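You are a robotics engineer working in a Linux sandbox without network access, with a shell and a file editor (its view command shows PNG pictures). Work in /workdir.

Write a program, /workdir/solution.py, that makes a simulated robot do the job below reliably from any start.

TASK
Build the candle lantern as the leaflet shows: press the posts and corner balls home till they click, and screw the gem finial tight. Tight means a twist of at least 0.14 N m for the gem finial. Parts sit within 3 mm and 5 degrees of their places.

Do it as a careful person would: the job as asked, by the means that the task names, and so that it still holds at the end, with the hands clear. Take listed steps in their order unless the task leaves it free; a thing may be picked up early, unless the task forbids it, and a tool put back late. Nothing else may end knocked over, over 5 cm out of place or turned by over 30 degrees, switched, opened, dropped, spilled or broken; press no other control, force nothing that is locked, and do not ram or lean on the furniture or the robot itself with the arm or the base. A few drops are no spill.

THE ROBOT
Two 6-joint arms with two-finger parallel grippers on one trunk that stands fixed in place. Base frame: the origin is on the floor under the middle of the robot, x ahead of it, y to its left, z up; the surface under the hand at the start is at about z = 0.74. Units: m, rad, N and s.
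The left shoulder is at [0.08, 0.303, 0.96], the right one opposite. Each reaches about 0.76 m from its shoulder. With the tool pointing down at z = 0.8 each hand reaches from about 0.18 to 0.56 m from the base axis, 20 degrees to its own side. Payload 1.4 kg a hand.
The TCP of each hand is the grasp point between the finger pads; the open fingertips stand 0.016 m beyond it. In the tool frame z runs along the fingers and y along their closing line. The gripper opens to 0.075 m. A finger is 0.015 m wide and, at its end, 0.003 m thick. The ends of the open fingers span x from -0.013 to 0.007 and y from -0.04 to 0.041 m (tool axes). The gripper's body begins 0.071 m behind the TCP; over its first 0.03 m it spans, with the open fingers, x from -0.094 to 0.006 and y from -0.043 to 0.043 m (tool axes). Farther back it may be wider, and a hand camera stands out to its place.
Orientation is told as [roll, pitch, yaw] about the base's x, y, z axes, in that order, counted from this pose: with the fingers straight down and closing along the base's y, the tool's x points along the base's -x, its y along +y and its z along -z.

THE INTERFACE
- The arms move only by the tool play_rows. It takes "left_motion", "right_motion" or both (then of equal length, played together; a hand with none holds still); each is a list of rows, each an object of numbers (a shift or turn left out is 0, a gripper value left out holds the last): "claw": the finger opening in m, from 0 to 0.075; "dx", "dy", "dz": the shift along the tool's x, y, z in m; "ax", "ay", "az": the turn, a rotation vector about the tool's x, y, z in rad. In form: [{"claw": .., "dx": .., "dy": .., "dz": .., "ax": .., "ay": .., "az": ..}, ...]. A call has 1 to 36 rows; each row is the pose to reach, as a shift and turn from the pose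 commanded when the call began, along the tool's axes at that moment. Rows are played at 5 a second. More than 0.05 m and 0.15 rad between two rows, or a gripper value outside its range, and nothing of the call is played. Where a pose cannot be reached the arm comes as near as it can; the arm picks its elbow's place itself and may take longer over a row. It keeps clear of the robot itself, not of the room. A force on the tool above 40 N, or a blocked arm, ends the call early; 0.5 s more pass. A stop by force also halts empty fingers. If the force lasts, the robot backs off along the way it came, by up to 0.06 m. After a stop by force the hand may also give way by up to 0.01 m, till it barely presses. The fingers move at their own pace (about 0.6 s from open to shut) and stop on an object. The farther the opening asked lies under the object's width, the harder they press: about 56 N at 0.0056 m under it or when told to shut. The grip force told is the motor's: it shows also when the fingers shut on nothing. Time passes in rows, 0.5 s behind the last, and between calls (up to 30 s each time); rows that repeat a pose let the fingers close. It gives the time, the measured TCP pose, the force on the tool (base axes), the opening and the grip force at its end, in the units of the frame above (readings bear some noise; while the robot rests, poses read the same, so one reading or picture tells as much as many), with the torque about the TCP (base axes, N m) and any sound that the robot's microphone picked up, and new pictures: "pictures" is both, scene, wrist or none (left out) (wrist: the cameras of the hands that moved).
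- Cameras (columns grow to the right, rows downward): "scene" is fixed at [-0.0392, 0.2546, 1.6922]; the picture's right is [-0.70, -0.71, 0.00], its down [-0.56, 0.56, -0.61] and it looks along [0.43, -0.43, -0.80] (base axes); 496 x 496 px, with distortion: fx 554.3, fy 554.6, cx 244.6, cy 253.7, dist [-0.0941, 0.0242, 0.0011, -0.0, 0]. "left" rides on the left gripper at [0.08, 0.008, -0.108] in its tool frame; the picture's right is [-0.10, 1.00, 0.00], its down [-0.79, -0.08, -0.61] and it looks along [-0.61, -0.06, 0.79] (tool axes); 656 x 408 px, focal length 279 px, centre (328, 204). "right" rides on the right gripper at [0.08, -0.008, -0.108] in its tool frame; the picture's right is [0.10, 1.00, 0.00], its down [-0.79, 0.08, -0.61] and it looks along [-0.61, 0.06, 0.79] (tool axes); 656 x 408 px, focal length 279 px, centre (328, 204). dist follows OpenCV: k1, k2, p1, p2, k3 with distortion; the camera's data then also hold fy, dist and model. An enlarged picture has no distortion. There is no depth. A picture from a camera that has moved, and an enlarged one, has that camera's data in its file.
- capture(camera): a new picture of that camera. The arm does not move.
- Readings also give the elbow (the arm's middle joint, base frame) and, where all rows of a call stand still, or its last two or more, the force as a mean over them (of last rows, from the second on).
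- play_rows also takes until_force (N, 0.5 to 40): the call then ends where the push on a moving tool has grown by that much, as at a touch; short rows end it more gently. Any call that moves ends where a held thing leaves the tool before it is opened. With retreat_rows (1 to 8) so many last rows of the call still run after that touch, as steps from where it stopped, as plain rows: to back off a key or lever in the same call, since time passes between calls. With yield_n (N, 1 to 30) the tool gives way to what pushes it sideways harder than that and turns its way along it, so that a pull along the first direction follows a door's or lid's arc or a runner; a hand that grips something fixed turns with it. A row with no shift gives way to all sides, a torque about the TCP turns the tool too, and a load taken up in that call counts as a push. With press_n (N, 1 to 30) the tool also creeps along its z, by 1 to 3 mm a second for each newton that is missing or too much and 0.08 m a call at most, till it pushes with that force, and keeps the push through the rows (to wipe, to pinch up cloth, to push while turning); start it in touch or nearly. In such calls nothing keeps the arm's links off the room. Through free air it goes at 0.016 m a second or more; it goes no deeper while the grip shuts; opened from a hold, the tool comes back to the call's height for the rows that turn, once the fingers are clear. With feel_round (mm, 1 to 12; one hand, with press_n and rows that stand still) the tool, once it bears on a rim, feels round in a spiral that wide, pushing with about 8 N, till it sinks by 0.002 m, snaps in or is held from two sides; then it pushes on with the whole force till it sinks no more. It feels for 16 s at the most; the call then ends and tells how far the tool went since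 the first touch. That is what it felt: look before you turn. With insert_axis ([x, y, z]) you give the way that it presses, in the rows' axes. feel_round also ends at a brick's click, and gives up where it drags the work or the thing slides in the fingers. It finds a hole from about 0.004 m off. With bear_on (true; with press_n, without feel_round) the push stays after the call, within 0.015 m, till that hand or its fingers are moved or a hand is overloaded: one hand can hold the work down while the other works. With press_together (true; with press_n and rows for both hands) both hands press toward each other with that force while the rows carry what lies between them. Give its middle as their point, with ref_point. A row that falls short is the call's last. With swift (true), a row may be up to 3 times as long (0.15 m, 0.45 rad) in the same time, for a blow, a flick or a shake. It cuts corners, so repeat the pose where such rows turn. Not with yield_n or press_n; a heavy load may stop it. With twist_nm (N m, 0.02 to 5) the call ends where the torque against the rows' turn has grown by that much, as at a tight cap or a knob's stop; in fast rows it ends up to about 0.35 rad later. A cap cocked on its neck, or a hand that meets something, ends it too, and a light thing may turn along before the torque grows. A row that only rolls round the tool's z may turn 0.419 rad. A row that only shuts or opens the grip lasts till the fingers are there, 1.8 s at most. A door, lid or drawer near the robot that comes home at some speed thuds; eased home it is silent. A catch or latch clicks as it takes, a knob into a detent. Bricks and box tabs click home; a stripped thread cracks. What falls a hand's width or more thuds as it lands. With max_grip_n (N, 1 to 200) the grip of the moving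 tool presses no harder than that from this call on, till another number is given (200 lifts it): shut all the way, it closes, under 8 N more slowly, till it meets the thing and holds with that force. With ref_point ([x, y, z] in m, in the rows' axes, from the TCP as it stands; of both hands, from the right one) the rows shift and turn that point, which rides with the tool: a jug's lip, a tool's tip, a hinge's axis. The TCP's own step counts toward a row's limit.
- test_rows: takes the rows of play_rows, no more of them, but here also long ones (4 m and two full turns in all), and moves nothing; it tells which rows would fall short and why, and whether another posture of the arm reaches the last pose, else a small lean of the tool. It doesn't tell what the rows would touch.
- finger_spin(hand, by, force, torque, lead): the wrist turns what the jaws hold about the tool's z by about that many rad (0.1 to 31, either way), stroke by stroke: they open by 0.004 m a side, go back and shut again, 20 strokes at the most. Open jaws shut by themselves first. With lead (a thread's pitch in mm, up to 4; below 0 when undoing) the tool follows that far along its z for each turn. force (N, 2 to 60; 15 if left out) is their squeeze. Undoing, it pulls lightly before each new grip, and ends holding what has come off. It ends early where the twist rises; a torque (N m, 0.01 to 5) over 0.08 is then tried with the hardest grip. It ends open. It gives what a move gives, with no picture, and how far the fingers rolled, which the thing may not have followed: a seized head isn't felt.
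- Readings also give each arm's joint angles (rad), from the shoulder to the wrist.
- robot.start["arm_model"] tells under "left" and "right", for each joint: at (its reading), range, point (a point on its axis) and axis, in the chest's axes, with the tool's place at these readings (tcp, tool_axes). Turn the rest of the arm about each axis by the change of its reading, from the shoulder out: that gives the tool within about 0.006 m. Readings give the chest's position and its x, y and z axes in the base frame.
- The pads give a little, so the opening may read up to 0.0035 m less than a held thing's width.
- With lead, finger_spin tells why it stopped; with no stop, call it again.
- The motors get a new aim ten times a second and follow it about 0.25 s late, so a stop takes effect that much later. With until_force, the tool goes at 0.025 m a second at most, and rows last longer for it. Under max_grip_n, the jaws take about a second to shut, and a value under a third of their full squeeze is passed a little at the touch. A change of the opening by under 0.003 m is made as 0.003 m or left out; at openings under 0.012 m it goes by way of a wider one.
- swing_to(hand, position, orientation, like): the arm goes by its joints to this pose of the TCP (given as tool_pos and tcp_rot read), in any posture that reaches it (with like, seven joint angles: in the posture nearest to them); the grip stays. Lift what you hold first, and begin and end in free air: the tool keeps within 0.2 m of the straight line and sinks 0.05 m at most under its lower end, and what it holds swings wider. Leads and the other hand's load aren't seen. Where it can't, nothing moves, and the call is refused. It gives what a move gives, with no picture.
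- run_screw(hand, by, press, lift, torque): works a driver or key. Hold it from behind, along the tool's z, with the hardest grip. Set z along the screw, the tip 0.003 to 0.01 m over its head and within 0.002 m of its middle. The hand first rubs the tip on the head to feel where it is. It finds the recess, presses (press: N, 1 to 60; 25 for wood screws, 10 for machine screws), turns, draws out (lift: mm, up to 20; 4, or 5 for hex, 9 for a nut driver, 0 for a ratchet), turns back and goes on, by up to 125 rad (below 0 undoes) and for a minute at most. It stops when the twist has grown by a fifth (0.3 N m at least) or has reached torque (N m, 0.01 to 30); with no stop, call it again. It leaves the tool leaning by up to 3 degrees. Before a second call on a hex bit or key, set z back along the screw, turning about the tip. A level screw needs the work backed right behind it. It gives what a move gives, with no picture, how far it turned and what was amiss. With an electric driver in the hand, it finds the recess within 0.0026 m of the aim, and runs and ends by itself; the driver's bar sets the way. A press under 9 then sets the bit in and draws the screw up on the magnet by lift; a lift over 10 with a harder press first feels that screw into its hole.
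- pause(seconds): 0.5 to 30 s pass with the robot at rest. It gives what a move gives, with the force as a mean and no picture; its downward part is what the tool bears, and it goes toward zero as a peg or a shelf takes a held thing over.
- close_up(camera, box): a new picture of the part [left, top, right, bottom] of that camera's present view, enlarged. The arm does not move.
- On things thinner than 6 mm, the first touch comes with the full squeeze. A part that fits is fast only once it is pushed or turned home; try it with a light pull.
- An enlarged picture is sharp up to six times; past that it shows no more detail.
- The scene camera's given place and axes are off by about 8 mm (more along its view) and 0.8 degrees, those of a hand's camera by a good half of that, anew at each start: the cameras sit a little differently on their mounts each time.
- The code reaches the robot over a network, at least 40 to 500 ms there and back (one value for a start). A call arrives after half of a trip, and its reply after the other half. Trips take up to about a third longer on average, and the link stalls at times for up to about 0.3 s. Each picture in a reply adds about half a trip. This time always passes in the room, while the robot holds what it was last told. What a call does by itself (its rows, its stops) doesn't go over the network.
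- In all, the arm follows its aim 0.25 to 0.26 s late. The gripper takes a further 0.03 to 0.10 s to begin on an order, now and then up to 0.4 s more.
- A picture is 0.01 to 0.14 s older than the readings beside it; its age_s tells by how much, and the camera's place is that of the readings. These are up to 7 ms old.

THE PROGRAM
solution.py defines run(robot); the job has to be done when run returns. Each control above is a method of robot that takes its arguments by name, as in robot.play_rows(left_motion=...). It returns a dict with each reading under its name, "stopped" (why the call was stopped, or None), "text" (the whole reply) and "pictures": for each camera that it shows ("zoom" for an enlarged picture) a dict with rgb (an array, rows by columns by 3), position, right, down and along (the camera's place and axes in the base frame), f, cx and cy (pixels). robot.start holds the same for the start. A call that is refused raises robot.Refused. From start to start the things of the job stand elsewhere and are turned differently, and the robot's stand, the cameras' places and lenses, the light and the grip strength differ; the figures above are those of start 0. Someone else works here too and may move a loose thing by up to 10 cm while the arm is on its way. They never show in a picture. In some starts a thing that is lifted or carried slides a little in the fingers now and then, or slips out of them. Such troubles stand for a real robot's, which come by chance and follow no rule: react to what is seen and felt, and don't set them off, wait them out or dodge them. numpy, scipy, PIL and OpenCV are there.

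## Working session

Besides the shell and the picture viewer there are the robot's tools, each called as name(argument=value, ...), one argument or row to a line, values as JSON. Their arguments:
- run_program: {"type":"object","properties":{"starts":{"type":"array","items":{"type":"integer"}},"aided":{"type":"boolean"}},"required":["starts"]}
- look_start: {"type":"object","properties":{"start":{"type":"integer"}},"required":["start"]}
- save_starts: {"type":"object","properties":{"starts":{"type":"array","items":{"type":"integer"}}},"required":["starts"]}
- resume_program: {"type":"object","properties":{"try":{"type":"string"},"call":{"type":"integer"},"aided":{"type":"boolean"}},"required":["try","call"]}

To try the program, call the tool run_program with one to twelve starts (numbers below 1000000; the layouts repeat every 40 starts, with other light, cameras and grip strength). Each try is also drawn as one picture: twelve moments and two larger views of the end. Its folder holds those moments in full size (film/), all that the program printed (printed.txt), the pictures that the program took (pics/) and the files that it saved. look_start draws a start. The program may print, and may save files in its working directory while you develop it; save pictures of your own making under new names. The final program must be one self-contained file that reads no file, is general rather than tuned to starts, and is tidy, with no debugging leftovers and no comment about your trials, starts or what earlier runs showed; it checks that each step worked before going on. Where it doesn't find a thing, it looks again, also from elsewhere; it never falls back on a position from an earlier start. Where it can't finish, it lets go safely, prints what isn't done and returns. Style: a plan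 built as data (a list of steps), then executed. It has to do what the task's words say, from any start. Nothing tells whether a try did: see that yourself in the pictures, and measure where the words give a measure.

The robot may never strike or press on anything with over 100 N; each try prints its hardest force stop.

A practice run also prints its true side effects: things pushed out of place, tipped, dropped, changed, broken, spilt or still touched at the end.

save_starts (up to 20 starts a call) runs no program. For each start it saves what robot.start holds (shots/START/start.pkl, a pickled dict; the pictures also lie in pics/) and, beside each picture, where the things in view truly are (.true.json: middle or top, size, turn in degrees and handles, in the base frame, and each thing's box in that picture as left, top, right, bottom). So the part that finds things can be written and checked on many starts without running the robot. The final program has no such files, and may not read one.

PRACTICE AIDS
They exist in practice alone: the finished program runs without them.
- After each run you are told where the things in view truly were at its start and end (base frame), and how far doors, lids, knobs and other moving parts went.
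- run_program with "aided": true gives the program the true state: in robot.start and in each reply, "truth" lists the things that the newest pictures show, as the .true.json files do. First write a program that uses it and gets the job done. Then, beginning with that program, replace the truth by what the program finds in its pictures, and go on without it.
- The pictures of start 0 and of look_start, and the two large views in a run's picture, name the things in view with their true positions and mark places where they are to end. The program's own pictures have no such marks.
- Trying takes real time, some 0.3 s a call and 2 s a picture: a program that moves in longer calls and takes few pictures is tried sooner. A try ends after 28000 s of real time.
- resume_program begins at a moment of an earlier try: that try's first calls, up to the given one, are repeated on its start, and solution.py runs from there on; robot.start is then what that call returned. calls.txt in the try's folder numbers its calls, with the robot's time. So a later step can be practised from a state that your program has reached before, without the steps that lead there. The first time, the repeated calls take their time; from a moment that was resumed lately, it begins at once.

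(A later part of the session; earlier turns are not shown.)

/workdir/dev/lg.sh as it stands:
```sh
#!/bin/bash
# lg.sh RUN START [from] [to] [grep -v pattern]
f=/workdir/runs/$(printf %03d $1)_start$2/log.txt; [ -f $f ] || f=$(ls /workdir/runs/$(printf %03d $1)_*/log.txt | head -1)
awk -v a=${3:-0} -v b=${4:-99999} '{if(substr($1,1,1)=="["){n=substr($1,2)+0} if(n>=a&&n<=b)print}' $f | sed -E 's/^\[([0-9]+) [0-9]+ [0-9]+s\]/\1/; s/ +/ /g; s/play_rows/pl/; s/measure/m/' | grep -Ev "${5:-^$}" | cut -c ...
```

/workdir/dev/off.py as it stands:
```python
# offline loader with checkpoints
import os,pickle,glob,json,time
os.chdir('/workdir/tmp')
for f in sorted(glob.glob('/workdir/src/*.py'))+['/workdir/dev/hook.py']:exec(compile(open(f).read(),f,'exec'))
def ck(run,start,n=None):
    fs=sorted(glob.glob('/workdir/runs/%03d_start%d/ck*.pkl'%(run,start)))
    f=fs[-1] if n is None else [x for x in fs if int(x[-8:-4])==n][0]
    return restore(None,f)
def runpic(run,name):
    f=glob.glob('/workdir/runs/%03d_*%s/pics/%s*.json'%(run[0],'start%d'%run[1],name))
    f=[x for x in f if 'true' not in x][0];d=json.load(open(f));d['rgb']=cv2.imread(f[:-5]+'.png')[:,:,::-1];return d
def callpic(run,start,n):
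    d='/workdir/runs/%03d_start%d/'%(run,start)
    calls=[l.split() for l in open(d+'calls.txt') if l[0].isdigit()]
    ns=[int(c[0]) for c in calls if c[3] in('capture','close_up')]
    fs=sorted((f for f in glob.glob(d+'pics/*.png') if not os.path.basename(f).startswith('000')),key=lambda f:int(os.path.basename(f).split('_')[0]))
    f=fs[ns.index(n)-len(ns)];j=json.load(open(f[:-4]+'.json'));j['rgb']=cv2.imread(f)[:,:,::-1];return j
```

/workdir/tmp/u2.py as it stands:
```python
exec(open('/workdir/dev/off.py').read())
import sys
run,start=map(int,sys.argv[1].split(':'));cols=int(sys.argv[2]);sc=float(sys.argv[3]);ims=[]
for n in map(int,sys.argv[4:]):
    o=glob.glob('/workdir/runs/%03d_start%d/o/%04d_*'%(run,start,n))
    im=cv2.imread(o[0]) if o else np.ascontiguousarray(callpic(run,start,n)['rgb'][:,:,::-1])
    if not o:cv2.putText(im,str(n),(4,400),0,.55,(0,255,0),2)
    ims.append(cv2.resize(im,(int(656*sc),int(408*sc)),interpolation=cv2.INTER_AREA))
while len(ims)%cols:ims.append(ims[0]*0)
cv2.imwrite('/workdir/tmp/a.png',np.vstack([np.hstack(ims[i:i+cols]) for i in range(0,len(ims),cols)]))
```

```bash
cd /workdir; grep -B3 -A4 -E "play_rows . [23] .*snap" runs/0{42,43,46,47,48,50,51}_start*/log.txt | sed -E 's/runs.//; s/_start/:/; s/.log.txt.\[/ /; s/ +/ /g; s/measure/m/' | grep -vE " m [lr] " | cut -c1-140 | head -120; grep -B2 -A3 "'pop'" runs/0{42,43,46,47,48,50,51}_start*/log.txt | cut -c1-200
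```

```text
042:88 450 542 106s] play_rows r 3 [-0.25 -0.58 11.84 0.1 0.2 -0.07] F[-0. -0. 2.] T[-0.04 0.01 0.01] w7.0 
042:88 451 544 106s] play_rows r 3 [ 0.18 -0.53 8.65 -0.06 -0.2 0.09] F[-3. -2. -0.] T[ 0.07 -0.02 -0.02] w5.9 {'heard': 'snap'}
042:88 452 545 106s] play_rows r 6 [ 0.01 2.53 -32.07 -0.23 0.66 -0.07] F[-1. 0. -1.] T[ 0.02 -0.03 0. ] w5.9 
042:88 453 546 106s] play_rows r 2 [0. 0. 0. 0. 0. 0.] F[-0. 0. -2.] T[0.02 0.01 0.01] w14.0 
042:88 453 546 106s] CHECKPOINT mirror pane at the back
042:88 454 551 106s] play_rows r 20 [-396.89 -403.42 -106.38 3.54 -2.18 -8.16] F[1. 1. 1.] T[ 0. 0.07 -0.05] w14.0 
--
046:122 352 595 83s] play_rows r 3 [ 0.55 -0.99 13.05 0.19 0.07 0.12] F[0. 0. 1.] T[-0.01 0.01 0. ] w6.4 
046:122 353 597 83s] play_rows r 4 [-0.41 0.65 0.03 0.14 0.07 0.12] F[-1. 0. 1.] T[-0.03 0.02 0.05] w6.4 
046:122 354 599 83s] play_rows r 3 [ 0.1 -0.5 9.03 -0.08 -0.15 -0.23] F[0. 0. 3.] T[-0.06 0.04 -0.03] w6.0 {'heard': 'snap'}
046:122 355 601 83s] play_rows r 6 [ 0.68 3.22 -32.6 -0.48 0.44 0.12] F[ 1. -1. -2.] T[ 0.05 -0.02 0. ] w6.0 
046:122 356 603 83s] play_rows r 2 [0. 0. 0. 0. 0. 0.] F[-0. -1. -0.] T[-0.03 0. 0.01] w14.0 
046:122 356 603 83s] CHECKPOINT mirror pane at the back
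046:122 357 607 83s] play_rows r 15 [-311.13 -273.07 -98.87 1.67 -1.81 -8.53] F[ 0. 3. -3.] T[-0.04 -0.03 0. ] w14.0 
--
046:123 232 285 67s] play_rows r 3 [-0.99 -0.8 11.98 0.16 -0.09 0.1 ] F[2. 0. 1.] T[-0.02 0.04 -0.01] w6.7 
046:123 233 287 67s] play_rows r 2 [-0.07 -0.36 7.03 -0.17 -0.08 -0.08] F[-0. 0. 2.] T[ 0.01 0.03 -0.02] w6.0 {'heard': 'snap'}
046:123 234 288 67s] play_rows r 6 [ 1.6 3.11 -31.74 -0.08 0.03 -0.1 ] F[-0. -0. -1.] T[ 0.08 -0.01 0. ] w6.0 
046:123 235 290 67s] play_rows r 2 [0. 0. 0. 0. 0. 0.] F[-1. -1. -1.] T[ 0. -0.01 -0.02] w13.9 
046:123 235 290 67s] CHECKPOINT far right post
046:123 236 290 68s] FETCH post 1 right cost 0.6 tilt 0 [-2. 0. 86.] slant 0
--
046:123 375 442 94s] play_rows r 3 [ 1.38 0.32 11.37 0.19 -0.07 0.53] F[ 0. -1. 2.] T[-0.04 0.03 0.01] w6.5 
046:123 376 444 94s] play_rows r 3 [ 0.05 0.01 8.44 -0.16 -0.1 0.16] F[ 0. -0. 2.] T[-0.03 -0.02 0.01] w6.0 {'heard': 'snap'}
046:123 377 446 94s] play_rows r 6 [ -0.06 -2.03 -31.25 0.31 0.51 -0.06] F[-1. -1. -1.] T[-0.01 -0.01 -0.03] w6.0 
046:123 378 447 94s] play_rows r 2 [0. 0. 0. 0. 0. 0.] F[ 0. 1. -1.] T[0.05 0. 0.03] w13.9 
046:123 378 447 94s] CHECKPOINT near right post
046:123 379 447 95s] FETCH post 4 right cost 1.6 tilt 24 [-5.08 0. 84.49] slant 0
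--
046:128 421 634 112s] play_rows r 4 [ 1.18 -0.57 0.03 0.17 -0.12 0.22] F[1. 1. 0.] T[-0.05 0.02 0. ] w7.0 
046:128 422 636 112s] play_rows r 4 [-0.69 0.37 0.05 -0.52 -0.19 -0.03] F[-1. -1. 2.] T[-0.03 0.03 -0.01] w7.0 
046:128 423 637 112s] play_rows r 4 [-0.99 0.52 0.01 -0.35 -0.09 -0.05] F[2. 4. 1.] T[-0.05 0.07 -0.08] w7.0 
046:128 424 639 112s] play_rows r 3 [-1.85 -0.03 12. 0.34 0.07 -0.36] F[1. 1. 2.] T[-0.02 0. -0.01] w6.1 {'heard': 'snap'}
046:128 425 641 112s] play_rows r 6 [ 1.48 -1.69 -32.57 0.47 0.09 -0.05] F[ 0. 1. -3.] T[ 0.06 -0.02 -0.04] w6.1 
046:128 426 643 112s] play_rows r 2 [0. 0. 0. 0. 0. 0.] F[-0. 0. -1.] T[-0.01 0.01 -0.04] w13.9 
046:128 426 643 112s] CHECKPOINT mirror pane at the back
046:128 427 650 112s] play_rows r 30 [ 157.12 547.2 -107.98 2.25 8.13 201.31] F[-1. 3. -3.] T[0. 0.01 0.04] w13.9 
--
047:123 285 356 62s] play_rows r 3 [ 2.71 0.8 12.64 0.22 -0.02 0.49] F[1. 1. 1.] T[-0.05 0.02 -0.03] w6.5 
047:123 286 358 62s] play_rows r 4 [-0.72 -0.7 0.03 0.02 -0.08 -0.09] F[ 1. -0. 2.] T[-0.01 0.03 0.03] w6.5 
047:123 287 359 62s] play_rows r 3 [-0.21 0.8 8.55 -0.21 0.03 -0.1 ] F[2. 1. 2.] T[-0.09 0.01 0.01] w5.0 {'heard': 'snap'}
047:123 288 361 62s] play_rows r 6 [ 0.68 -3.31 -31.33 0.4 0.48 -0.04] F[-3. -2. -2.] T[ 0.05 -0.11 0.02] w5.0 
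047:123 289 362 62s] play_rows r 2 [0. 0. 0. 0. 0. 0.] F[ 0. -0. -0.] T[0.03 0. 0. ] w13.9 
047:123 289 362 62s] CHECKPOINT near right post
047:123 290 362 62s] FETCH post 4 right cost 1.6 tilt 24 [-5.08 0. 84.49] slant 0
--
047:125 369 525 82s] play_rows r 4 [-1.18 0.29 13.87 0.7 0.07 -0.1 ] F[-1. 1. 1.] T[-0.05 0.03 -0.03] w6.5 
047:125 370 526 82s] play_rows r 4 [ 0.34 0.98 -0.05 -0.02 -0.03 -0.06] F[ 0. -1. 1.] T[ 0.01 0.02 -0.01] w6.5 
047:125 371 528 82s] play_rows r 2 [ 0.45 -0.18 7.12 0.1 -0.03 -0.06] F[1. 0. 2.] T[ 0.02 0.02 -0.05] w6.1 {'heard': 'snap'}
047:125 372 530 82s] play_rows r 6 [ 0.01 0.46 -31.82 -0.49 0.43 -0.07] F[ 0. 0. -1.] T[ 0.03 -0.01 0.01] w6.1 
047:125 373 531 82s] play_rows r 2 [0. 0. 0. 0. 0. 0.] F[-1. -0. -0.] T[-0.02 -0.08 -0.01] w14.1 
047:125 373 531 82s] CHECKPOINT mirror pane at the back
047:125 374 531 82s] FETCH mirror right cost 1.6 tilt 12 [-17.2 0. 81.45] slant 0
--
047:130 878 1326 203s] IN [0.23 0.25 0.23 0.27 0.45 0.48]
047:130 879 1330 203s] play_rows r 2 [0. 0. 0. 0. 0. 0.] F[1. 2. 3.] T[-0.02 0. -0.01] w29.7 {'heard': 'snap'}
047:130 880 1332 203s] play_rows r 5 [ 1.37 3.2 -37.08 -0.97 0.22 -0.27] F[-2. 0. -2.] T[ 0.01 -0.01 -0.01] w29.7 
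047:130 882 1332 204s] SEATED [True] [ 0.1 0.32 0.04 -0. -0. 0. ]
--
048:133 417 663 85s] play_rows r 4 [-0.27 0.97 -0.02 0.1 0.02 0.05] F[-0. -0. 2.] T[0.04 0.05 0.01] w6.7 {'stops so far': '1, the hardest at
048:133 418 665 85s] play_rows r 4 [ 0.27 -0.88 0. 0.27 0.02 0.16] F[-4. 0. 0.] T[-0.01 -0.03 -0.03] w6.7 {'stops so far': '1, the hardest a
048:133 419 667 85s] play_rows r 4 [ 0.7 0.15 0.03 -0.13 -0.04 0.16] F[ 0. -0. 2.] T[-0.01 0.03 0.04] w6.7 {'stops so far': '1, the hardest 
048:133 420 669 85s] play_rows r 3 [-0.91 0.09 9.02 -0. -0.04 -0.25] F[-0. 0. 1.] T[ 0.02 0.03 -0.03] w6.1 {'heard': 'snap', 'stops so far':
048:133 421 671 85s] play_rows r 6 [ 2.2 0.78 -32.41 -0.28 0.33 0.08] F[-1. -1. -0.] T[ 0.07 -0.03 -0.01] w6.1 {'stops so far': '1, the hard
048:133 422 672 85s] play_rows r 2 [0. 0. 0. 0. 0. 0.] F[-1. -1. -1.] T[ 0.06 -0.03 -0.01] w14.1 {'stops so far': '1, the hardest at 40 N'}
048:133 422 672 85s] CHECKPOINT mirror pane at the back
048:133 423 672 85s] FETCH mirror right cost 3.0 tilt 36 [ 8.86 0. 79.68] slant 0
--
048:144 295 341 57s] play_rows r 3 [ 0.71 1. 12.94 -0.07 0.07 0.16] F[-0. -0. 2.] T[0.07 0.01 0.01] w6.5 
048:144 296 343 57s] play_rows r 3 [-0.11 -0.02 8.66 0.1 -0.17 0.05] F[ 1. -0. 4.] T[ 0.04 0.04 -0.02] w6.3 {'heard': 'snap'}
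048:144 297 345 57s] play_rows r 6 [ 1.07 -3.83 -32.18 0.42 0.4 -0. ] F[-4. -0. -2.] T[ 0.01 -0.01 0.06] w6.3 
048:144 298 346 57s] play_rows r 2 [0. 0. 0. 0. 0. 0.] F[ 1. -1. -1.] T[-0.03 -0.02 0.01] w14.3 
048:144 298 346 57s] CHECKPOINT mirror pane at the back
048:144 299 346 57s] FETCH mirror right cost 1.4 tilt 12 [-17.2 0. 81.45] slant 0
--
050:147 362 424 69s] play_rows r 3 [ 0.39 -0.86 11.76 -0.06 -0.13 0.29] F[0. 0. 1.] T[0. 0.07 0. ] w6.5 
050:147 363 426 69s] play_rows r 3 [-0.35 -0.22 8.63 0.17 -0.21 0.11] F[0. 0. 3.] T[-0.03 -0.03 -0.02] w6.0 {'heard': 'snap'}
050:147 364 427 69s] play_rows r 6 [ 1.2 -0.5 -31.58 0.17 0.38 -0.17] F[-1. -1. -2.] T[ 0.03 -0.04 0.03] w6.0 
050:147 365 428 69s] play_rows r 2 [0. 0. 0. 0. 0. 0.] F[ 0. -1. -1.] T[ 0.07 -0.07 -0.01] w13.9 
050:147 365 428 69s] CHECKPOINT mirror pane at the back
050:147 366 435 70s] play_rows r 26 [267.48 266.36 -91.59 -0.81 -0.96 171.43] F[-2. 5. -4.] T[-0.03 -0.06 0.02] w13.9 
--
050:148 403 554 81s] play_rows r 4 [-0.38 0.6 14.28 -0.13 -0.13 0.11] F[-0. 1. 1.] T[ 0.01 0.03 -0.03] w6.5 
050:148 404 555 81s] play_rows r 2 [ 0.25 -0.69 7.37 -0.17 -0.11 0.16] F[2. 0. 2.] T[0.05 0.08 0.03] w6.1 {'heard': 'snap'}
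050:148 405 557 81s] play_rows r 6 [ 1.33 1.09 -31.33 -0.51 0.11 -0.22] F[ 0. 0. -1.] T[ 0.06 -0.04 0.03] w6.1 
050:148 406 558 81s] play_rows r 2 [0. 0. 0. 0. 0. 0.] F[-1. 0. -2.] T[ 0.05 -0.01 0.02] w14.0 
050:148 406 558 81s] CHECKPOINT mirror pane at the back
050:148 407 562 81s] play_rows r 14 [-315.83 -208.93 -98.51 0.62 -1. -23.34] F[-3. 6. -4.] T[-0.06 -0.02 -0.08] w14.0 
--
050:162 344 437 68s] play_rows r 3 [-0.43 -0.41 13.34 0.01 -0.14 -0.09] F[-0. -0. 1.] T[ 0.03 0.04 -0.02] w6.3 
050:162 345 439 68s] play_rows r 3 [-0.61 -0.1 9. -0.06 -0.12 0.02] F[2. 1. 2.] T[0.02 0.03 0.03] w5.9 {'heard': 'snap'}
050:162 346 441 68s] play_rows r 6 [ 0.99 2.76 -31.77 -0.41 0.29 -0.18] F[ 0. -0. -1.] T[0.07 0. 0.02] w5.9 
050:162 347 442 68s] play_rows r 2 [0. 0. 0. 0. 0. 0.] F[-1. 1. -2.] T[ 0.08 -0.03 0. ] w13.9 
050:162 347 442 68s] CHECKPOINT mirror pane at the back
050:162 348 446 68s] play_rows r 15 [-303.43 -286. -99.24 1.9 -1.34 -8.36] F[-2. 4. -2.] T[-0.07 -0.03 -0.04] w13.9 
--
050:163 323 413 58s] play_rows r 3 [ 1.82 0.98 13.42 -0.24 0.32 0.56] F[-1. -2. -0.] T[0.01 0.02 0.06] w6.5 
050:163 324 414 58s] play_rows r 4 [ 0.88 -0.86 -0.02 0.15 0.04 0.07] F[-1. 2. 2.] T[-0.01 0.03 0.02] w6.5 
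050:163 325 416 58s] play_rows r 2 [ 0.15 0.01 8. 0.02 0.15 -0.06] F[1. 0. 2.] T[-0.02 -0.02 0.06] w6.1 {'heard': 'snap'}
050:163 326 418 58s] play_rows r 6 [ -0.65 -2.23 -31. 0.4 0.42 -0.08] F[ 0. 2. -2.] T[ 0.08 -0.02 -0.01] w6.1 
050:163 327 419 58s] play_rows r 2 [0. 0. 0. 0. 0. 0.] F[ 1. 0. -0.] T[0. 0.01 0.03] w14.1 
050:163 327 419 58s] CHECKPOINT near right post
050:163 328 419 58s] FETCH post 4 right cost 1.6 tilt 24 [-5.08 0. 84.49] slant 0
--
050:165 305 374 66s] play_rows r 3 [-1.2 0.14 12.43 0.28 -0.02 0.04] F[-0. 1. 0.] T[-0.05 0.01 0. ] w6.4 
050:165 306 376 66s] play_rows r 2 [ 0.03 1. 7.36 -0.34 -0.07 0.02] F[ 0. -0. 3.] T[0.02 0.04 0. ] w5.3 {'heard': 'snap'}
050:165 307 378 66s] play_rows r 6 [ 1.35 0.28 -31.8 -0.59 0.64 -0.05] F[-0. 0. -2.] T[ 0.02 -0.02 -0.06] w5.3 
050:165 308 379 66s] play_rows r 2 [0. 0. 0. 0. 0. 0.] F[-1. 0. -1.] T[-0.02 -0.04 -0.05] w14.3 
050:165 308 379 66s] CHECKPOINT mirror pane at the back
050:165 309 379 67s] FETCH mirror right cost 1.6 tilt 12 [-17.2 0. 81.45] slant 0
--
051:173 896 968 189s] IN [-0.12 0.14 0.53 -1.37 -0.65 0.76]
051:173 897 971 189s] play_rows r 2 [0. 0. 0. 0. 0. 0.] F[-1. -1. 1.] T[-0.02 -0.07 0.01] w29.7 {'heard': 'snap'}
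051:173 898 972 189s] play_rows r 5 [ -1.25 -2.95 -38.89 0.66 0.98 -0.35] F[-2. -2. -2.] T[ 0.04 -0.02 0. ] w29.7 
051:173 900 972 189s] SEATED [True] [ 0.07 0.52 -0.07 0. 0. 0. ]
runs/051_start173/log.txt-[940 1040 196s]   measure l ball 3 False sup 0.20 seen 0.94 surp -1 moved [-0.  0.  0. -0.  0.  0.] z4.5
runs/051_start173/log.txt-[941 1046 196s] play_rows l 22 [ 264.64  -53.24 -398.2   -73.13   11.63 -115.91]  F[-0. -1. -1.] T[-0.02 -0.06 -0.04] w30.0 
runs/051_start173/log.txt:[943 1052 197s] play_rows r 21 [ 196.47 -142.59 -397.21   84.53   31.45   63.78]  F[0. 0. 1.] T[ 0.04  0.01 -0.06] w21.3 {'heard': 'pop'}
runs/051_start173/log.txt-[944 1052 197s]   measure r ball 3 True sup 0.69 seen 0.66 surp 2 moved [-0.2  0.1 -0.5 -0.1  0.  -0. ] z4.5
runs/051_start173/log.txt-[945 1053 197s] play_rows r 3 [ 2.91 -5.3  17.47  0.45  0.32  0.04]  F[ 2. -0.  2.] T[0.04 0.05 0.01] w21.3 
runs/051_start173/log.txt-[946 1055 197s] play_rows r 4 [ 0.94 -0.62 19.48  0.1   0.27  0.04]  F[-3.  0.  7.] T[0.04 0.03 0.02] w21.3 
```

```bash
cd /workdir; W=150 dev/lg.sh 51 173 926 1000 'm . (right|left) ' | head -90; python tmp/u2.py 51:173 3 0.6 927 932 946 | tail -1
```

```text
926 pl r 6 [ 0.87 -0.62 -33.93 0.24 -0. 0. ] F[-6. -2. -3.] T[ 0.09 -0.07 0.03] w21.6 
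927 m r ball 3 True sup 0.82 seen 0.67 surp 0 moved [ 0.3 -0.7 0.2 1. 0.7 -0.3] z4.5
928 m r ball 3 True sup 0.82 seen 0.69 surp 0 moved [ 0. -0. -0.1 0. 0.1 -0. ] z4.5
928 PLACE costs [1.08 1.12 1.18]
930 pl r 28 [ 146.34 -85.75 -158.29 -97.31 -54.79 -137.68] F[ 1. 1. -0.] T[-0.03 0.1 -0.08] w21.6 
931 m r ball 3 True sup 0.86 seen 0.69 surp 0 moved [ 0. -0.1 -0. -0.2 -0.1 0. ] z4.5
932 pl l 26 [ 331.83 -363.14 -80.54 75.16 -73.21 136.83] F[4. 0. 2.] T[ 0.04 0.08 -0.02] w30.0 
933 m l ball 3 False sup 0.29 seen 0.53 surp -1 moved [-0. 0. -0. -0. -0. 0.] z4.5
933 TROUBLE far left ball : the hole of the ball 3 does not show
934 m r ball 3 True sup 0.83 seen 0.69 surp 0 moved [ 0. -0.1 -0. -0.2 -0.1 -0.1] z4.5
934 PLACE costs [1.12 1.15 1.2 ]
935 pl l 26 [ 168.3 -122.58 -453.12 -74.77 72.7 -136.82] F[-2. -3. -2.] T[ 0.02 -0.01 -0.01] w30.0 
937 pl r 10 [ 72.87 38.72 25.82 -16.05 -6.31 50.91] F[-1. -0. 0.] T[-0.07 -0.08 -0.05] w21.6 
938 m r ball 3 True sup 0.86 seen 0.69 surp 0 moved [-0. -0. -0. -0.1 0.1 0.2] z4.5
939 pl l 22 [ 318.54 -360.77 -11.63 73.3 -11.44 115.99] F[3. 1. 1.] T[ 0.07 0.05 -0.01] w30.0 
940 m l ball 3 False sup 0.20 seen 0.94 surp -1 moved [-0. 0. 0. -0. 0. 0.] z4.5
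941 pl l 22 [ 264.64 -53.24 -398.2 -73.13 11.63 -115.91] F[-0. -1. -1.] T[-0.02 -0.06 -0.04] w30.0 
943 pl r 21 [ 196.47 -142.59 -397.21 84.53 31.45 63.78] F[0. 0. 1.] T[ 0.04 0.01 -0.06] w21.3 {'heard': 'pop'}
944 m r ball 3 True sup 0.69 seen 0.66 surp 2 moved [-0.2 0.1 -0.5 -0.1 0. -0. ] z4.5
945 pl r 3 [ 2.91 -5.3 17.47 0.45 0.32 0.04] F[ 2. -0. 2.] T[0.04 0.05 0.01] w21.3 
946 pl r 4 [ 0.94 -0.62 19.48 0.1 0.27 0.04] F[-3. 0. 7.] T[0.04 0.03 0.02] w21.3 
947 pl r 3 [ 0.11 -0.13 3.75 -0. 0. 0. ] F[-2. 0. 10.] T[0. 0. 0.] w21.3 
948 pl r 13 [ 1.06 0.25 -11.89 -0.1 0.36 -0.02] F[-2. 1. 2.] T[-0.01 -0.05 -0.01] w21.3 
948 DOWN [-1.62 0.29 2.57 0.2 0.38 0.04]
949 pl r 2 [0. 0. 0. 0. 0. 0.] F[-1. 0. 1.] T[ 0. 0. -0.02] w30.3 
950 pl r 5 [ -0.06 0.68 -35.37 -0.11 0.04 0. ] F[-0. 1. -1.] T[-0.02 0.01 0. ] w30.3 
951 m r ball 3 True sup 0.83 seen 0.93 surp 1 moved [ 4.1 -1. -0.1 -0. -0.1 0.1] z4.5
951 TROUBLE far left ball : the hole of the ball 3 does not show
952 FETCH ball 3 right cost 1.8 tilt 0 [ 1.93 0.52 11.5 ] slant 0
953 pl r 13 [ -8.87 0.01 -3.32 0.02 0.9 -75.09] F[-0. -0. -0.] T[-0.03 -0.04 -0.08] w36.3 
954 m r ball 3 True sup 0.91 seen 0.93 surp 2 moved [ 1. 1.5 0.4 0.2 -0.2 0.1] z4.5
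956 pl r 2 [-1.6 3.34 15.38 -0.24 -0.3 -0.46] F[ 2. -1. 0.] T[-0.01 0.1 0. ] w36.3 
957 m r ball 3 True sup 0.92 seen 0.93 surp 0 moved [ 0.4 0.2 0.1 0. -0. 0. ] z4.5
959 pl r 4 [ 0.23 0.16 25.98 -0.63 -0.14 -0.05] F[-2. 2. 2.] T[ 0.04 0.03 -0.01] w36.3 
960 pl r 1 [ 0.65 1.18 -0. 0.04 -0.18 0.32] F[ 1. 2. -0.] T[-0.05 0.03 0. ] w36.3 
961 pl r 1 [-0.59 -0.97 -1.96 0.43 0.23 0.34] F[ 0. -0. -1.] T[0.02 0.02 0.03] w36.3 
962 pl r 1 [ 1.03 -0.62 -1.82 0.36 0.13 -0.12] F[ 3. -0. -2.] T[0.04 0.03 0.04] w36.3 
963 pl r 2 [0. 0. 0. 0. 0. 0.] F[-0. -0. 1.] T[ 0. -0.02 0.06] w21.6 
964 pl r 6 [ -1.18 0.96 -35.24 -0.1 -0.06 -0.06] F[ 1. -1. -2.] T[ 0.02 -0.05 -0.01] w21.6 
965 m r ball 3 True sup 0.76 seen 0.66 surp 2 moved [ 0.4 0.9 1.5 -0.2 0.2 -0.5] z4.5
966 m r ball 3 True sup 0.74 seen 0.67 surp 0 moved [-0. -0. 0.1 0.1 0.2 -0. ] z4.5
966 PLACE costs [0.95 1.05 1.21]
968 pl r 21 [-256.41 272.82 -186.34 -19.77 -81.52 -20.66] F[ 3. -0. -0.] T[-0.01 0. -0.03] w21.6 
969 m r ball 3 True sup 0.81 seen 0.67 surp 0 moved [ 0. -0.1 -0. -0. -0.1 -0.3] z4.5
970 pl l 23 [ 386.21 -373.95 -10.21 76.09 -1.75 122.12] F[2. 1. 0.] T[0.07 0.01 0.05] w30.0 
971 m l ball 3 True sup 0.63 seen 0.74 surp 5 moved [-0.5 -2.7 -0.3 -1.2 -0. -2.2] z4.5
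971 INSPECT [-0.02 0.03 -1. ]
972 m r ball 3 True sup 0.76 seen 0.69 surp 0 moved [ 0. 0.2 0.1 0. -0. 0. ] z4.5
972 PLACE costs [0.98 1.04 1.14]
973 pl l 23 [ 309.43 -103.7 -426.84 -76.14 0.99 -122.18] F[ 1. -0. 0.] T[-0.01 -0.04 0.01] w30.0 
975 pl r 25 [ 77.26 -171.43 -30.47 105.65 20.97 118.31] F[-6. -3. -2.] T[ 0.04 -0.05 -0.01] w21.6 
976 m r ball 3 True sup 0.80 seen 0.69 surp 0 moved [-0. 0. -0.1 0. -0. 0. ] z4.5
977 m r frame False sup 0.27 seen 0.63 surp -1 moved [-0. -0. -0. -0. 0. 0.] z1.8
977 LOOKOUTS 706 [2.78 2.97 3.22 3.54]
979 pl l 27 [ 271.07 -639.92 103.82 95.35 -34.13 108.27] F[-4. 2. 2.] T[0.03 0.02 0.01] w14.1 
981 m r ball 3 True sup 0.76 seen 0.69 surp 0 moved [ 0. -0. -0. 0. 0. 0.] z4.5
982 m r frame False sup 0.23 seen 0.69 surp -1 moved [-0. -0. 0. 0. 0. 0.] z1.8
983 m l frame False sup 0.23 seen 0.28 surp -1 moved [-0. 0. 0. 0. -0. -0.] z3.0
984 m l ball 3 True sup 0.72 seen 0.68 surp 4 moved [-0.8 -1. 1.2 -1.8 0.4 -2.2] z4.5
985 pl r 2 [ -0.03 0.82 -19.78 0.29 -0.06 0.32] F[-7. -3. -3.] T[0.03 0. 0.08] w21.6 
986 pl r 1 [-0. -0. 0. 0. -0. -0.] F[-1. -0. -1.] T[ 0.02 -0.04 0.04] w21.6 
986 TROUBLE far left ball : the plinth is not where it should be
987 pl r 17 [-341.74 -338.8 -81.9 0.74 -1. -17.45] F[ 3. -2. 2.] T[ 0. 0. -0.05] w21.6 
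989 pl l 24 [ -58.3 -282.09 -88.67 -73.89 47.69 -122.91] F[ 2. 0. -0.] T[-0.01 -0.02 -0.04] w14.1 
990 m l rack None sup 0.54 seen 0.04 surp -1 moved [ 0. 0. 0. -0. 0. -0.] z1.0
990 m l tray True sup 0.53 seen 0.40 surp 2 moved [-2. -1.1 1.6 -0.1 -0.1 -0.1] z1.0
991 m l plinth True sup 0.89 seen 0.31 surp 6 moved [ 0.3 2.2 -0.4 0.1 -0. 0.1] z2.3
991 FRONT 297.41720118361445 188.79647419730972
992 m r ball 3 True sup 0.92 seen 0.66 surp 0 moved [-0. 0. -0.1 -0. 0. -0. ] z4.5
992 PLACE costs [1.54 1.63 1.69]
993 pl l 20 [-324.61 415.05 -151.66 1.5 -21.16 -5.76] F[3. 2. 1.] T[-0.02 0.01 0.05] w14.1 
995 pl r 17 [223.23 422.55 89.16 -3.33 4.21 -44.15] F[-2. -1. -0.] T[0.01 0.03 0. ] w21.6 
996 m r ball 3 True sup 0.84 seen 0.67 surp 0 moved [ 0. 0. -0.1 -0. 0. -0. ] z4.5
997 m r frame False sup 0.35 seen 0.60 surp -1 moved [-0. 0. -0. -0. 0. -0.] z1.8
997 LOOKOUTS 707 [2.19 2.24 2.27 2.3 ]
999 pl l 24 [ 250.77 -555.62 79.03 78.88 -49.11 102.78] F[ 4. 0. -1.] T[-0.03 0.04 0.02] w14.1 Traceback (most recent call last):
  File "/workdir/tmp/u2.py", line 6, in <module>
    im=cv2.imread(o[0]) if o else np.ascontiguousarray(callpic(run,start,n)['rgb'][:,:,::-1])
                                                       ~~~~~~~^^^^^^^^^^^^^
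  File "<string>", line 17, in callpic
ValueError: 932 is not in list
```

```bash
cd /workdir; W=150 dev/lg.sh 47 130 872 884 'm . (right|left) '; echo; W=330 dev/lg.sh 51 166 1010 1060 'm . (right|left|tray|rack) ' | head -50; echo;  W=330 dev/lg.sh 51 170 845 880 'm . (right|left|tray|rack) ' | head -40
```

```text
872 m r frame True sup 0.90 seen 0.33 surp 0 moved [ 0.3 -0. 0.2 0. -0.1 -0. ] z2.1
872 ALIGN [-0.14 0. 7.38 -0.2 0.09 0.02] doubt 0.50
873 pl r 4 [-0.63 -0.56 15.89 -0.15 -0.27 -0.01] F[0. 1. 3.] T[ 0.01 -0.03 -0.02] w21.6 
874 pl r 1 [ 0.06 -0.06 1.2 -0. 0.02 0.01] F[3. 2. 4.] T[-0.02 -0.01 -0.05] w21.6 
874 DOWN [ 0.72 -0.04 1.7 -0.13 -0.07 0.01]
875 pl r 13 [-0.56 -0.48 -1.98 0.18 0.05 -0.01] F[3. 3. 3.] T[-0.06 0.05 -0.03] w21.6 
875 PUSHED 12 [ 1.12 -0.15 1.78 0.09 0.09 0.02] False
876 pl r 13 [-0.3 -0.39 0.38 -0.26 0.02 -0. ] F[1. 2. 4.] T[-0.09 -0.1 -0.02] w21.6 {'heard': 'snap'}
876 PUSHED 20 [ 0.91 -0.23 0.34 0.15 0.35 0.31] True
877 m r ball 3 True sup 0.79 seen 0.58 surp 0 moved [-0.1 -0.1 0.1 0. -0. -0. ] z4.5
878 m r frame True sup 0.87 seen 0.28 surp 2 moved [ 0.6 -0.9 0.1 -0. -0.1 -0.1] z2.1
878 IN [0.23 0.25 0.23 0.27 0.45 0.48]
879 pl r 2 [0. 0. 0. 0. 0. 0.] F[1. 2. 3.] T[-0.02 0. -0.01] w29.7 {'heard': 'snap'}
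880 pl r 5 [ 1.37 3.2 -37.08 -0.97 0.22 -0.27] F[-2. 0. -2.] T[ 0.01 -0.01 -0.01] w29.7 
881 m r frame True sup 0.90 seen 0.45 surp 0 moved [ 0.4 -0.4 0.1 0. -0. 0. ] z2.2
882 m r ball 3 True sup 0.64 seen 0.93 surp 1 moved [ 0.3 0.6 -0.2 -0. 0. -0.1] z4.5
882 SEATED [True] [ 0.1 0.32 0.04 -0. -0. 0. ]
882 CHECKPOINT far right ball
883 FETCH ball 1 right cost 1.7 tilt 0 [-1.41 1.41 11.5 ] slant 0
884 pl r 15 [ 99.62 -326.19 106.7 -1.74 -1.53 82.8 ] F[ 1. -1. 1.] T[-0.01 0.02 0.05] w35.7 

1011 pl r 4 [ 1.3 -0.35 25.69 -0.24 0.16 -0.03] F[-5. 3. 0.] T[ 0.01 0.01 -0.01] w43.2 
1012 pl r 1 [ 1.97 0.29 0.46 -0.58 0.3 0.09] F[ 2. -1. 0.] T[-0.07 0.03 -0.01] w43.2 
1013 pl r 1 [ 1.09 0.16 -1.02 0.36 -0.02 -0.19] F[-1. 0. 0.] T[ 0. -0.05 0.01] w43.2 
1014 pl r 1 [ 0.9 -0.93 -0.75 0.19 0.1 -0.06] F[ 2. -2. 0.] T[ 0.03 0. -0.01] w43.2 
1015 pl r 2 [0. 0. 0. 0. 0. 0.] F[-3. 1. 0.] T[-0.03 -0.09 -0.02] w29.2 
1016 pl r 6 [-24.42 -1.46 -29.12 0.27 -0.21 0.18] F[-1. 0. -2.] T[-0.02 -0.02 -0.01] w29.2 
1017 m r roof True sup 0.82 seen 0.82 surp 7 moved [-0.6 3.4 -0.9 0.6 0.5 -0.5] z2.4
1018 m r roof True sup 0.82 seen 0.82 surp 0 moved [-0. 0.3 0.1 -0. 0. -0. ] z2.4
1018 PLACE costs [ 1.98 1000001.71 1000001.71]
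1020 pl r 17 [ 256.16 -101.04 -353.12 -66.65 -8.67 -69.68] F[-1. 1. -1.] T[0.04 0.01 0.01] w0.0 {'stopped': 'stopped in row 6 (right hand): the held thing left the tool; the commanded pose is now the md one', 'stopped in row 6 (right hand)': 'the held thing left the tool; the commanded pose is now the measured one'}
1020 TEXT stopped in row 6 (right hand): the held thing left the tool; the commanded pose is now the md one
1020 TROUBLE roof : the right arm was stopped (stopped in row 6 (right hand): the held thing left the tool; the commanded pose is now the md one)
1020 TROUBLE roof : the roof is not where it should be
1022 pl r 15 [ 9.23 -88.78 -109.53 9.93 56.91 70.74] F[ 6. -6. 1.] T[-0.08 0.04 0.09] w0.0 
1023 m r plinth None sup 0.85 seen 0.11 surp -1 moved [ 0. -0. 0. -0. 0. 0.] z1.0
1024 examine roof sup 0.85 seen 0.92 col 1.00 [ 0.56 -0.56 0.77] tilt 0/0
1024 FRONT 259.15823514392963 200.00000000000006
1025 FETCH roof right cost 2.9 tilt 36 [ 0. 7.5 37.91] slant 0
1026 pl r 14 [-51.15 135.31 140.84 -5.36 -56.59 -59.15] F[-2. 1. 0.] T[0.03 0. 0. ] w42.4 
1027 m r roof True sup 0.89 seen 0.92 surp 2 moved [ 1.7 -0.4 2.2 -0.2 -0.3 0.1] z2.8
1029 pl r 3 [ 3.79 3.15 19.2 0.21 -0.64 -0.92] F[-10. 3. 1.] T[ 0.04 -0.03 -0.04] w42.4 
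1030 pl r 1 [-1.3 -0.7 1.02 -0.31 0.13 0.3 ] F[-2. 0. 1.] T[0.03 0.03 0. ] w42.4 
1031 m r roof True sup 0.82 seen 0.92 surp 2 moved [-0.2 -1.3 0.8 -0.1 -0.1 -0.1] z2.6
1033 pl r 4 [-1.64 -1.29 23.61 0.04 0.47 0.13] F[-6. 3. 1.] T[ 0. 0.02 -0.05] w42.4 
1034 pl r 2 [0. 0. 0. 0. 0. 0.] F[ 2. -2. 2.] T[ 0.07 -0.02 -0.01] w29.2 
1035 pl r 6 [-21.17 -1.11 -28.89 0.14 0.11 -0.15] F[-2. 1. -2.] T[-0.01 -0.05 -0.02] w29.2 
1036 m r roof True sup 0.82 seen 0.80 surp 3 moved [ 0.5 -1.7 0.9 -0. 0.3 -0.2] z2.4
1037 m r roof True sup 0.82 seen 0.80 surp 0 moved [ 0.1 -0.1 -0.1 0. 0. -0. ] z2.4
1037 PLACE costs [1.68 1.85 6.22]
1039 pl r 30 [ 243.19 -31.85 -310.96 -99.18 -1.92 -138.78] F[ 2. -0. 1.] T[0.01 0.02 0. ] w29.2 
1040 m r roof True sup 0.80 seen 0.80 surp 0 moved [-0. 0. -0.1 -0. 0. 0. ] z2.4
1041 m r frame True sup 0.91 seen 0.26 surp 2 moved [-0.7 -1.6 -0.2 -0.2 0.1 -0.2] z1.8
1041 ALIGN [-0.18 -1.19 23.35 -0.62 -1.13 0.24] doubt 0.55
1042 pl r 4 [ 9.73 -1.43 15.27 -0.88 -0.86 0.86] F[-0. 1. 2.] T[-0.08 0.07 0.03] w29.2 
1043 pl r 4 [-1.1 0.52 0.99 0.4 -0.16 0.17] F[ 1. -0. 1.] T[-0.04 0.07 0.01] w29.2 
1044 pl r 4 [-0.67 1.09 0.61 0.03 -0.02 -0.25] F[2. 0. 0.] T[-0.06 0.06 0.01] w29.2 
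1045 pl r 4 [ 0.13 -0.49 -0.06 0.19 0.04 -0.44] F[ 1. -0. -0.] T[-0.01 0.05 0.01] w29.2 
1046 m r roof True sup 0.81 seen 0.80 surp 0 moved [-0. 0. -0. -0. 0. 0.] z2.4
1047 m r frame True sup 0.90 seen 0.24 surp 0 moved [-0.5 0.3 -0. -0. 0.1 0.1] z1.6
1047 ALIGN [-0.83 0.33 3.59 -0.15 -0.51 -0.22] doubt 0.55
1048 pl r 3 [ 7.41 -1.43 10.25 -0.59 -0.19 0.04] F[-3. -1. 0.] T[-0.03 0.06 0. ] w29.2 
1048 DOWN [ 0.92 0.62 -0.27 0.03 -0.29 0.11]
1049 m r roof True sup 0.89 seen 0.74 surp 0 moved [ 0. -0. -0. -0.1 -0. 0. ] z2.4
1050 m r frame True sup 0.94 seen 0.25 surp 0 moved [ 0.1 0.2 0.2 0. -0. 0.1] z1.6
1050 IN [ 0.59 0.5 -0.31 -0.09 -0.34 0.1 ]
1051 pl r 2 [0. 0. 0. 0. 0. 0.] F[-1. -1. -0.] T[-0.01 0. 0.07] w37.3 
1052 pl r 5 [-13.83 1.76 -36.48 -0.01 -0.18 -0.13] F[-1. 0. -2.] T[ 0.01 -0.03 -0.06] w37.3 
1053 m r frame True sup 0.96 seen 0.17 surp 1 moved [-1. -0.9 -0.1 -0.1 0.1 -0.2] z1.8
1054 m r roof True sup 0.86 seen 0.92 surp 1 moved [ 0.8 0.1 -0.4 -0.1 0.1 0.1] z2.5
1054 SEATED [True] [ 0.77 0.11 -0.33 -0.11 0.06 0.1 ]

845 pl r 3 [ 0.88 -0.12 23.3 -0.02 -0.06 0.16] F[-5. 1. 0.] T[0.03 0.01 0.02] w40.0 
846 pl r 1 [ 0.06 1.32 -0.05 -0.25 0.13 -0.27] F[-1. -1. 0.] T[0.06 0.02 0.01] w40.0 
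847 pl r 2 [0. 0. 0. 0. 0. 0.] F[-0. -1. 0.] T[ 0.05 0.1 -0.02] w26.3 
848 pl r 6 [ 1.56 -0.83 -34.71 -0.22 -0.01 -0.23] F[ 0. -0. -2.] T[ 0.03 -0.08 0. ] w26.3 
849 m r frame True sup 0.93 seen 0.68 surp 1 moved [-0.1 0.5 -0.4 0.1 0. 0.3] z1.4
850 m r frame True sup 0.92 seen 0.68 surp 0 moved [-0. -0. -0. 0. -0. 0.] z1.4
850 PLACE costs [ 0.45 0.5 1000000. ]
852 pl r 28 [ 216.74 -207.03 -89.51 3.34 0.51 -157.76] F[ 0. -1. 0.] T[ 0.01 -0.05 0. ] w0.0 {'stopped': 'stopped in row 6 (right hand): the held thing left the tool; the commanded pose is now the md one', 'stopped in row 6 (right hand)': 'the held thing left the tool; the commanded pose is now the measured one'}
852 TEXT stopped in row 6 (right hand): the held thing left the tool; the commanded pose is now the md one
852 TROUBLE top frame : the right arm was stopped (stopped in row 6 (right hand): the held thing left the tool; the commanded pose is now the md one)
852 TROUBLE top frame : the frame is not where it should be
854 pl r 11 [-100.28 -195.81 -65.19 -6.81 -7.88 -64.34] F[ 2. -1. -0.] T[-0.05 0.04 -0.06] w0.0 
855 m r plinth None sup 0.77 seen 0.11 surp -1 moved [0. 0. 0. 0. 0. 0.] z1.0
856 examine frame sup 0.94 seen 0.88 col 0.87 [ 0.43 -0.27 0.76] tilt 1/0
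856 FRONT 171.76247695379553 177.32072682211296
857 FETCH frame right cost 2.3 tilt 1 [-50.5 2. 19. ] slant 0
858 pl r 15 [-38.32 182.01 181.83 8.9 7.31 91.3 ] F[ 5. -2. -2.] T[0.06 0.05 0.03] w40.0 
859 m r frame True sup 0.92 seen 0.76 surp 15 moved [ 3.6 -3.9 3.8 -0.4 -0.6 -0.1] z1.8
861 pl r 2 [-0.58 3.02 15.75 0.11 -0.35 0.02] F[-2. 0. 3.] T[0.05 0.05 0.01] w40.0 
862 pl r 1 [-0.41 -1.47 0.04 0.26 -0.23 -0.13] F[-5. -1. 1.] T[ 0.03 -0.08 -0.05] w40.0 
863 m r frame True sup 0.93 seen 0.81 surp 3 moved [ 1.3 -0.9 0.6 -0.1 -0.2 0. ] z1.7
865 pl r 3 [-1.22 2.2 22.17 0. -0.13 -0.11] F[-4. -0. 1.] T[0.06 0. 0.07] w40.0 
866 pl r 1 [-0.05 0.07 1.59 0.18 -0.05 0.08] F[ 1. -1. 0.] T[0.02 0.03 0.05] w40.0 
867 pl r 2 [0. 0. 0. 0. 0. 0.] F[-1. -1. 1.] T[ 0.05 -0.11 -0.01] w26.3 
868 pl r 6 [ 0.69 -1.77 -35.06 0. -0.12 0.01] F[ 0. 0. -2.] T[0.05 0.01 0.01] w26.3 
869 m r frame True sup 0.91 seen 0.64 surp 1 moved [-0.4 -1.2 0. -0.1 -0. 0. ] z1.5
870 m r frame True sup 0.91 seen 0.64 surp 0 moved [ 0. 0. -0. -0. -0. 0.] z1.6
870 PLACE costs [0.66 2.62 5.19]
872 pl r 18 [ 74.51 -120.98 -99.53 -0.46 -1.38 -81.9 ] F[-1. -2. -1.] T[-0.04 0.07 0.02] w26.3 
873 m r frame True sup 0.78 seen 0.64 surp 0 moved [-0. -0. -0. 0. 0.1 0. ] z1.6
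874 m r plinth True sup 0.90 seen 0.13 surp 1 moved [-0.7 -0.3 -0.4 -0. 0.1 -0.5] z2.2
875 m r post 4 True sup 0.68 seen 0.45 surp 5 moved [-0.6 -0.2 0.6 0. 0.1 -0. ] z4.5
876 m r post 3 True sup 0.84 seen 0.40 surp 2 moved [ 0.3 -0. 0.1 -0. -0.1 -0.1] z4.5
877 m r post 2 None sup 0.00 seen 0.00 surp -1 moved [-0. 0. -0. 0. 0. 0.] z4.0
878 m r post 1 True sup 0.77 seen 0.37 surp 0 moved [ 0. 0. 0. -0. -0. 0.] z4.0
878 ALIGN [ 3.01 -0.67 20.73 -0.48 -0.89 0.44] doubt 0.34
879 pl r 4 [ 3.05 -0.45 14.59 -0.2 1. 0.46] F[ 1. 1. -0.] T[-0.09 0.06 0.03] w26.3 
880 m r frame True sup 0.83 seen 0.64 surp 0 moved [-0.1 0.1 0. -0. -0.1 -0. ] z1.6
```

```bash
cd /workdir; for f in $(grep -l "held thing left" runs/0*/log.txt); do grep -A3 "play_rows.*held thing left" $f | grep -E "play_rows.*held thing|TROUBLE" | head -4 | sed -E 's/ +/ /g; s/\[[^]]*\] F.*stopped in row ([0-9]+) .(left|right) hand.: the held.*/ row \1/' | cut -c1-120 | sed "s#^#$(echo $f | cut -d/ -f2) #"; done; echo; grep -c "thud" runs/0{3,4,5}*/log.txt | grep -v ":0"
```

```text
026_start12 [263 379 62s] play_rows r 15  row 7
026_start12 [263 379 62s] TROUBLE near right post : the right arm did not arrive (stopped in row 7 (right hand): the held thing left
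026_start12 [3144 3410 725s] play_rows r 13  row 10
026_start12 [3144 3410 725s] TROUBLE top frame : the right arm did not arrive (stopped in row 10 (right hand): the held thing left t
029_start11 [56 74 31s] play_rows r 5  row 5
029_start11 [56 74 31s] TROUBLE plinth within reach : the right arm did not arrive (stopped in row 5 (right hand): the held thing le
029_start11 [56 74 31s] TROUBLE plinth within reach : the plinth is not where it should be
029_start11 [74 92 35s] play_rows r 6  row 6
036_start58 [679 894 146s] play_rows l 27  row 4
043_start93 [104 163 46s] play_rows r 6  row 6
043_start93 [104 163 46s] TROUBLE plinth within reach : the plinth is not where it should be
043_start93 [1123 1366 229s] play_rows r 17  row 7
043_start93 [1123 1366 229s] TROUBLE roof : the right arm was stopped (stopped in row 7 (right hand): the held thing left the tool; 
043_start96 [967 989 193s] play_rows r 6  row 6
043_start96 [967 989 193s] TROUBLE roof : the roof is not where it should be
048_start133 [665 980 122s] play_rows r 3  row 3
048_start133 [665 980 122s] TROUBLE right lattice pane : the right arm was stopped (stopped in row 3 (right hand): the held thing lef
048_start133 [665 980 122s] TROUBLE right lattice pane : the pane 2 is not where it should be
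051_start166 [1020 1066 202s] play_rows r 17  row 6
051_start166 [1020 1066 202s] TROUBLE roof : the right arm was stopped (stopped in row 6 (right hand): the held thing left the tool; 
051_start166 [1020 1066 202s] TROUBLE roof : the roof is not where it should be
051_start170 [852 971 201s] play_rows r 28  row 6
051_start170 [852 971 201s] TROUBLE top frame : the right arm was stopped (stopped in row 6 (right hand): the held thing left the too
051_start170 [852 971 201s] TROUBLE top frame : the frame is not where it should be

runs/048_start133/log.txt:2
```

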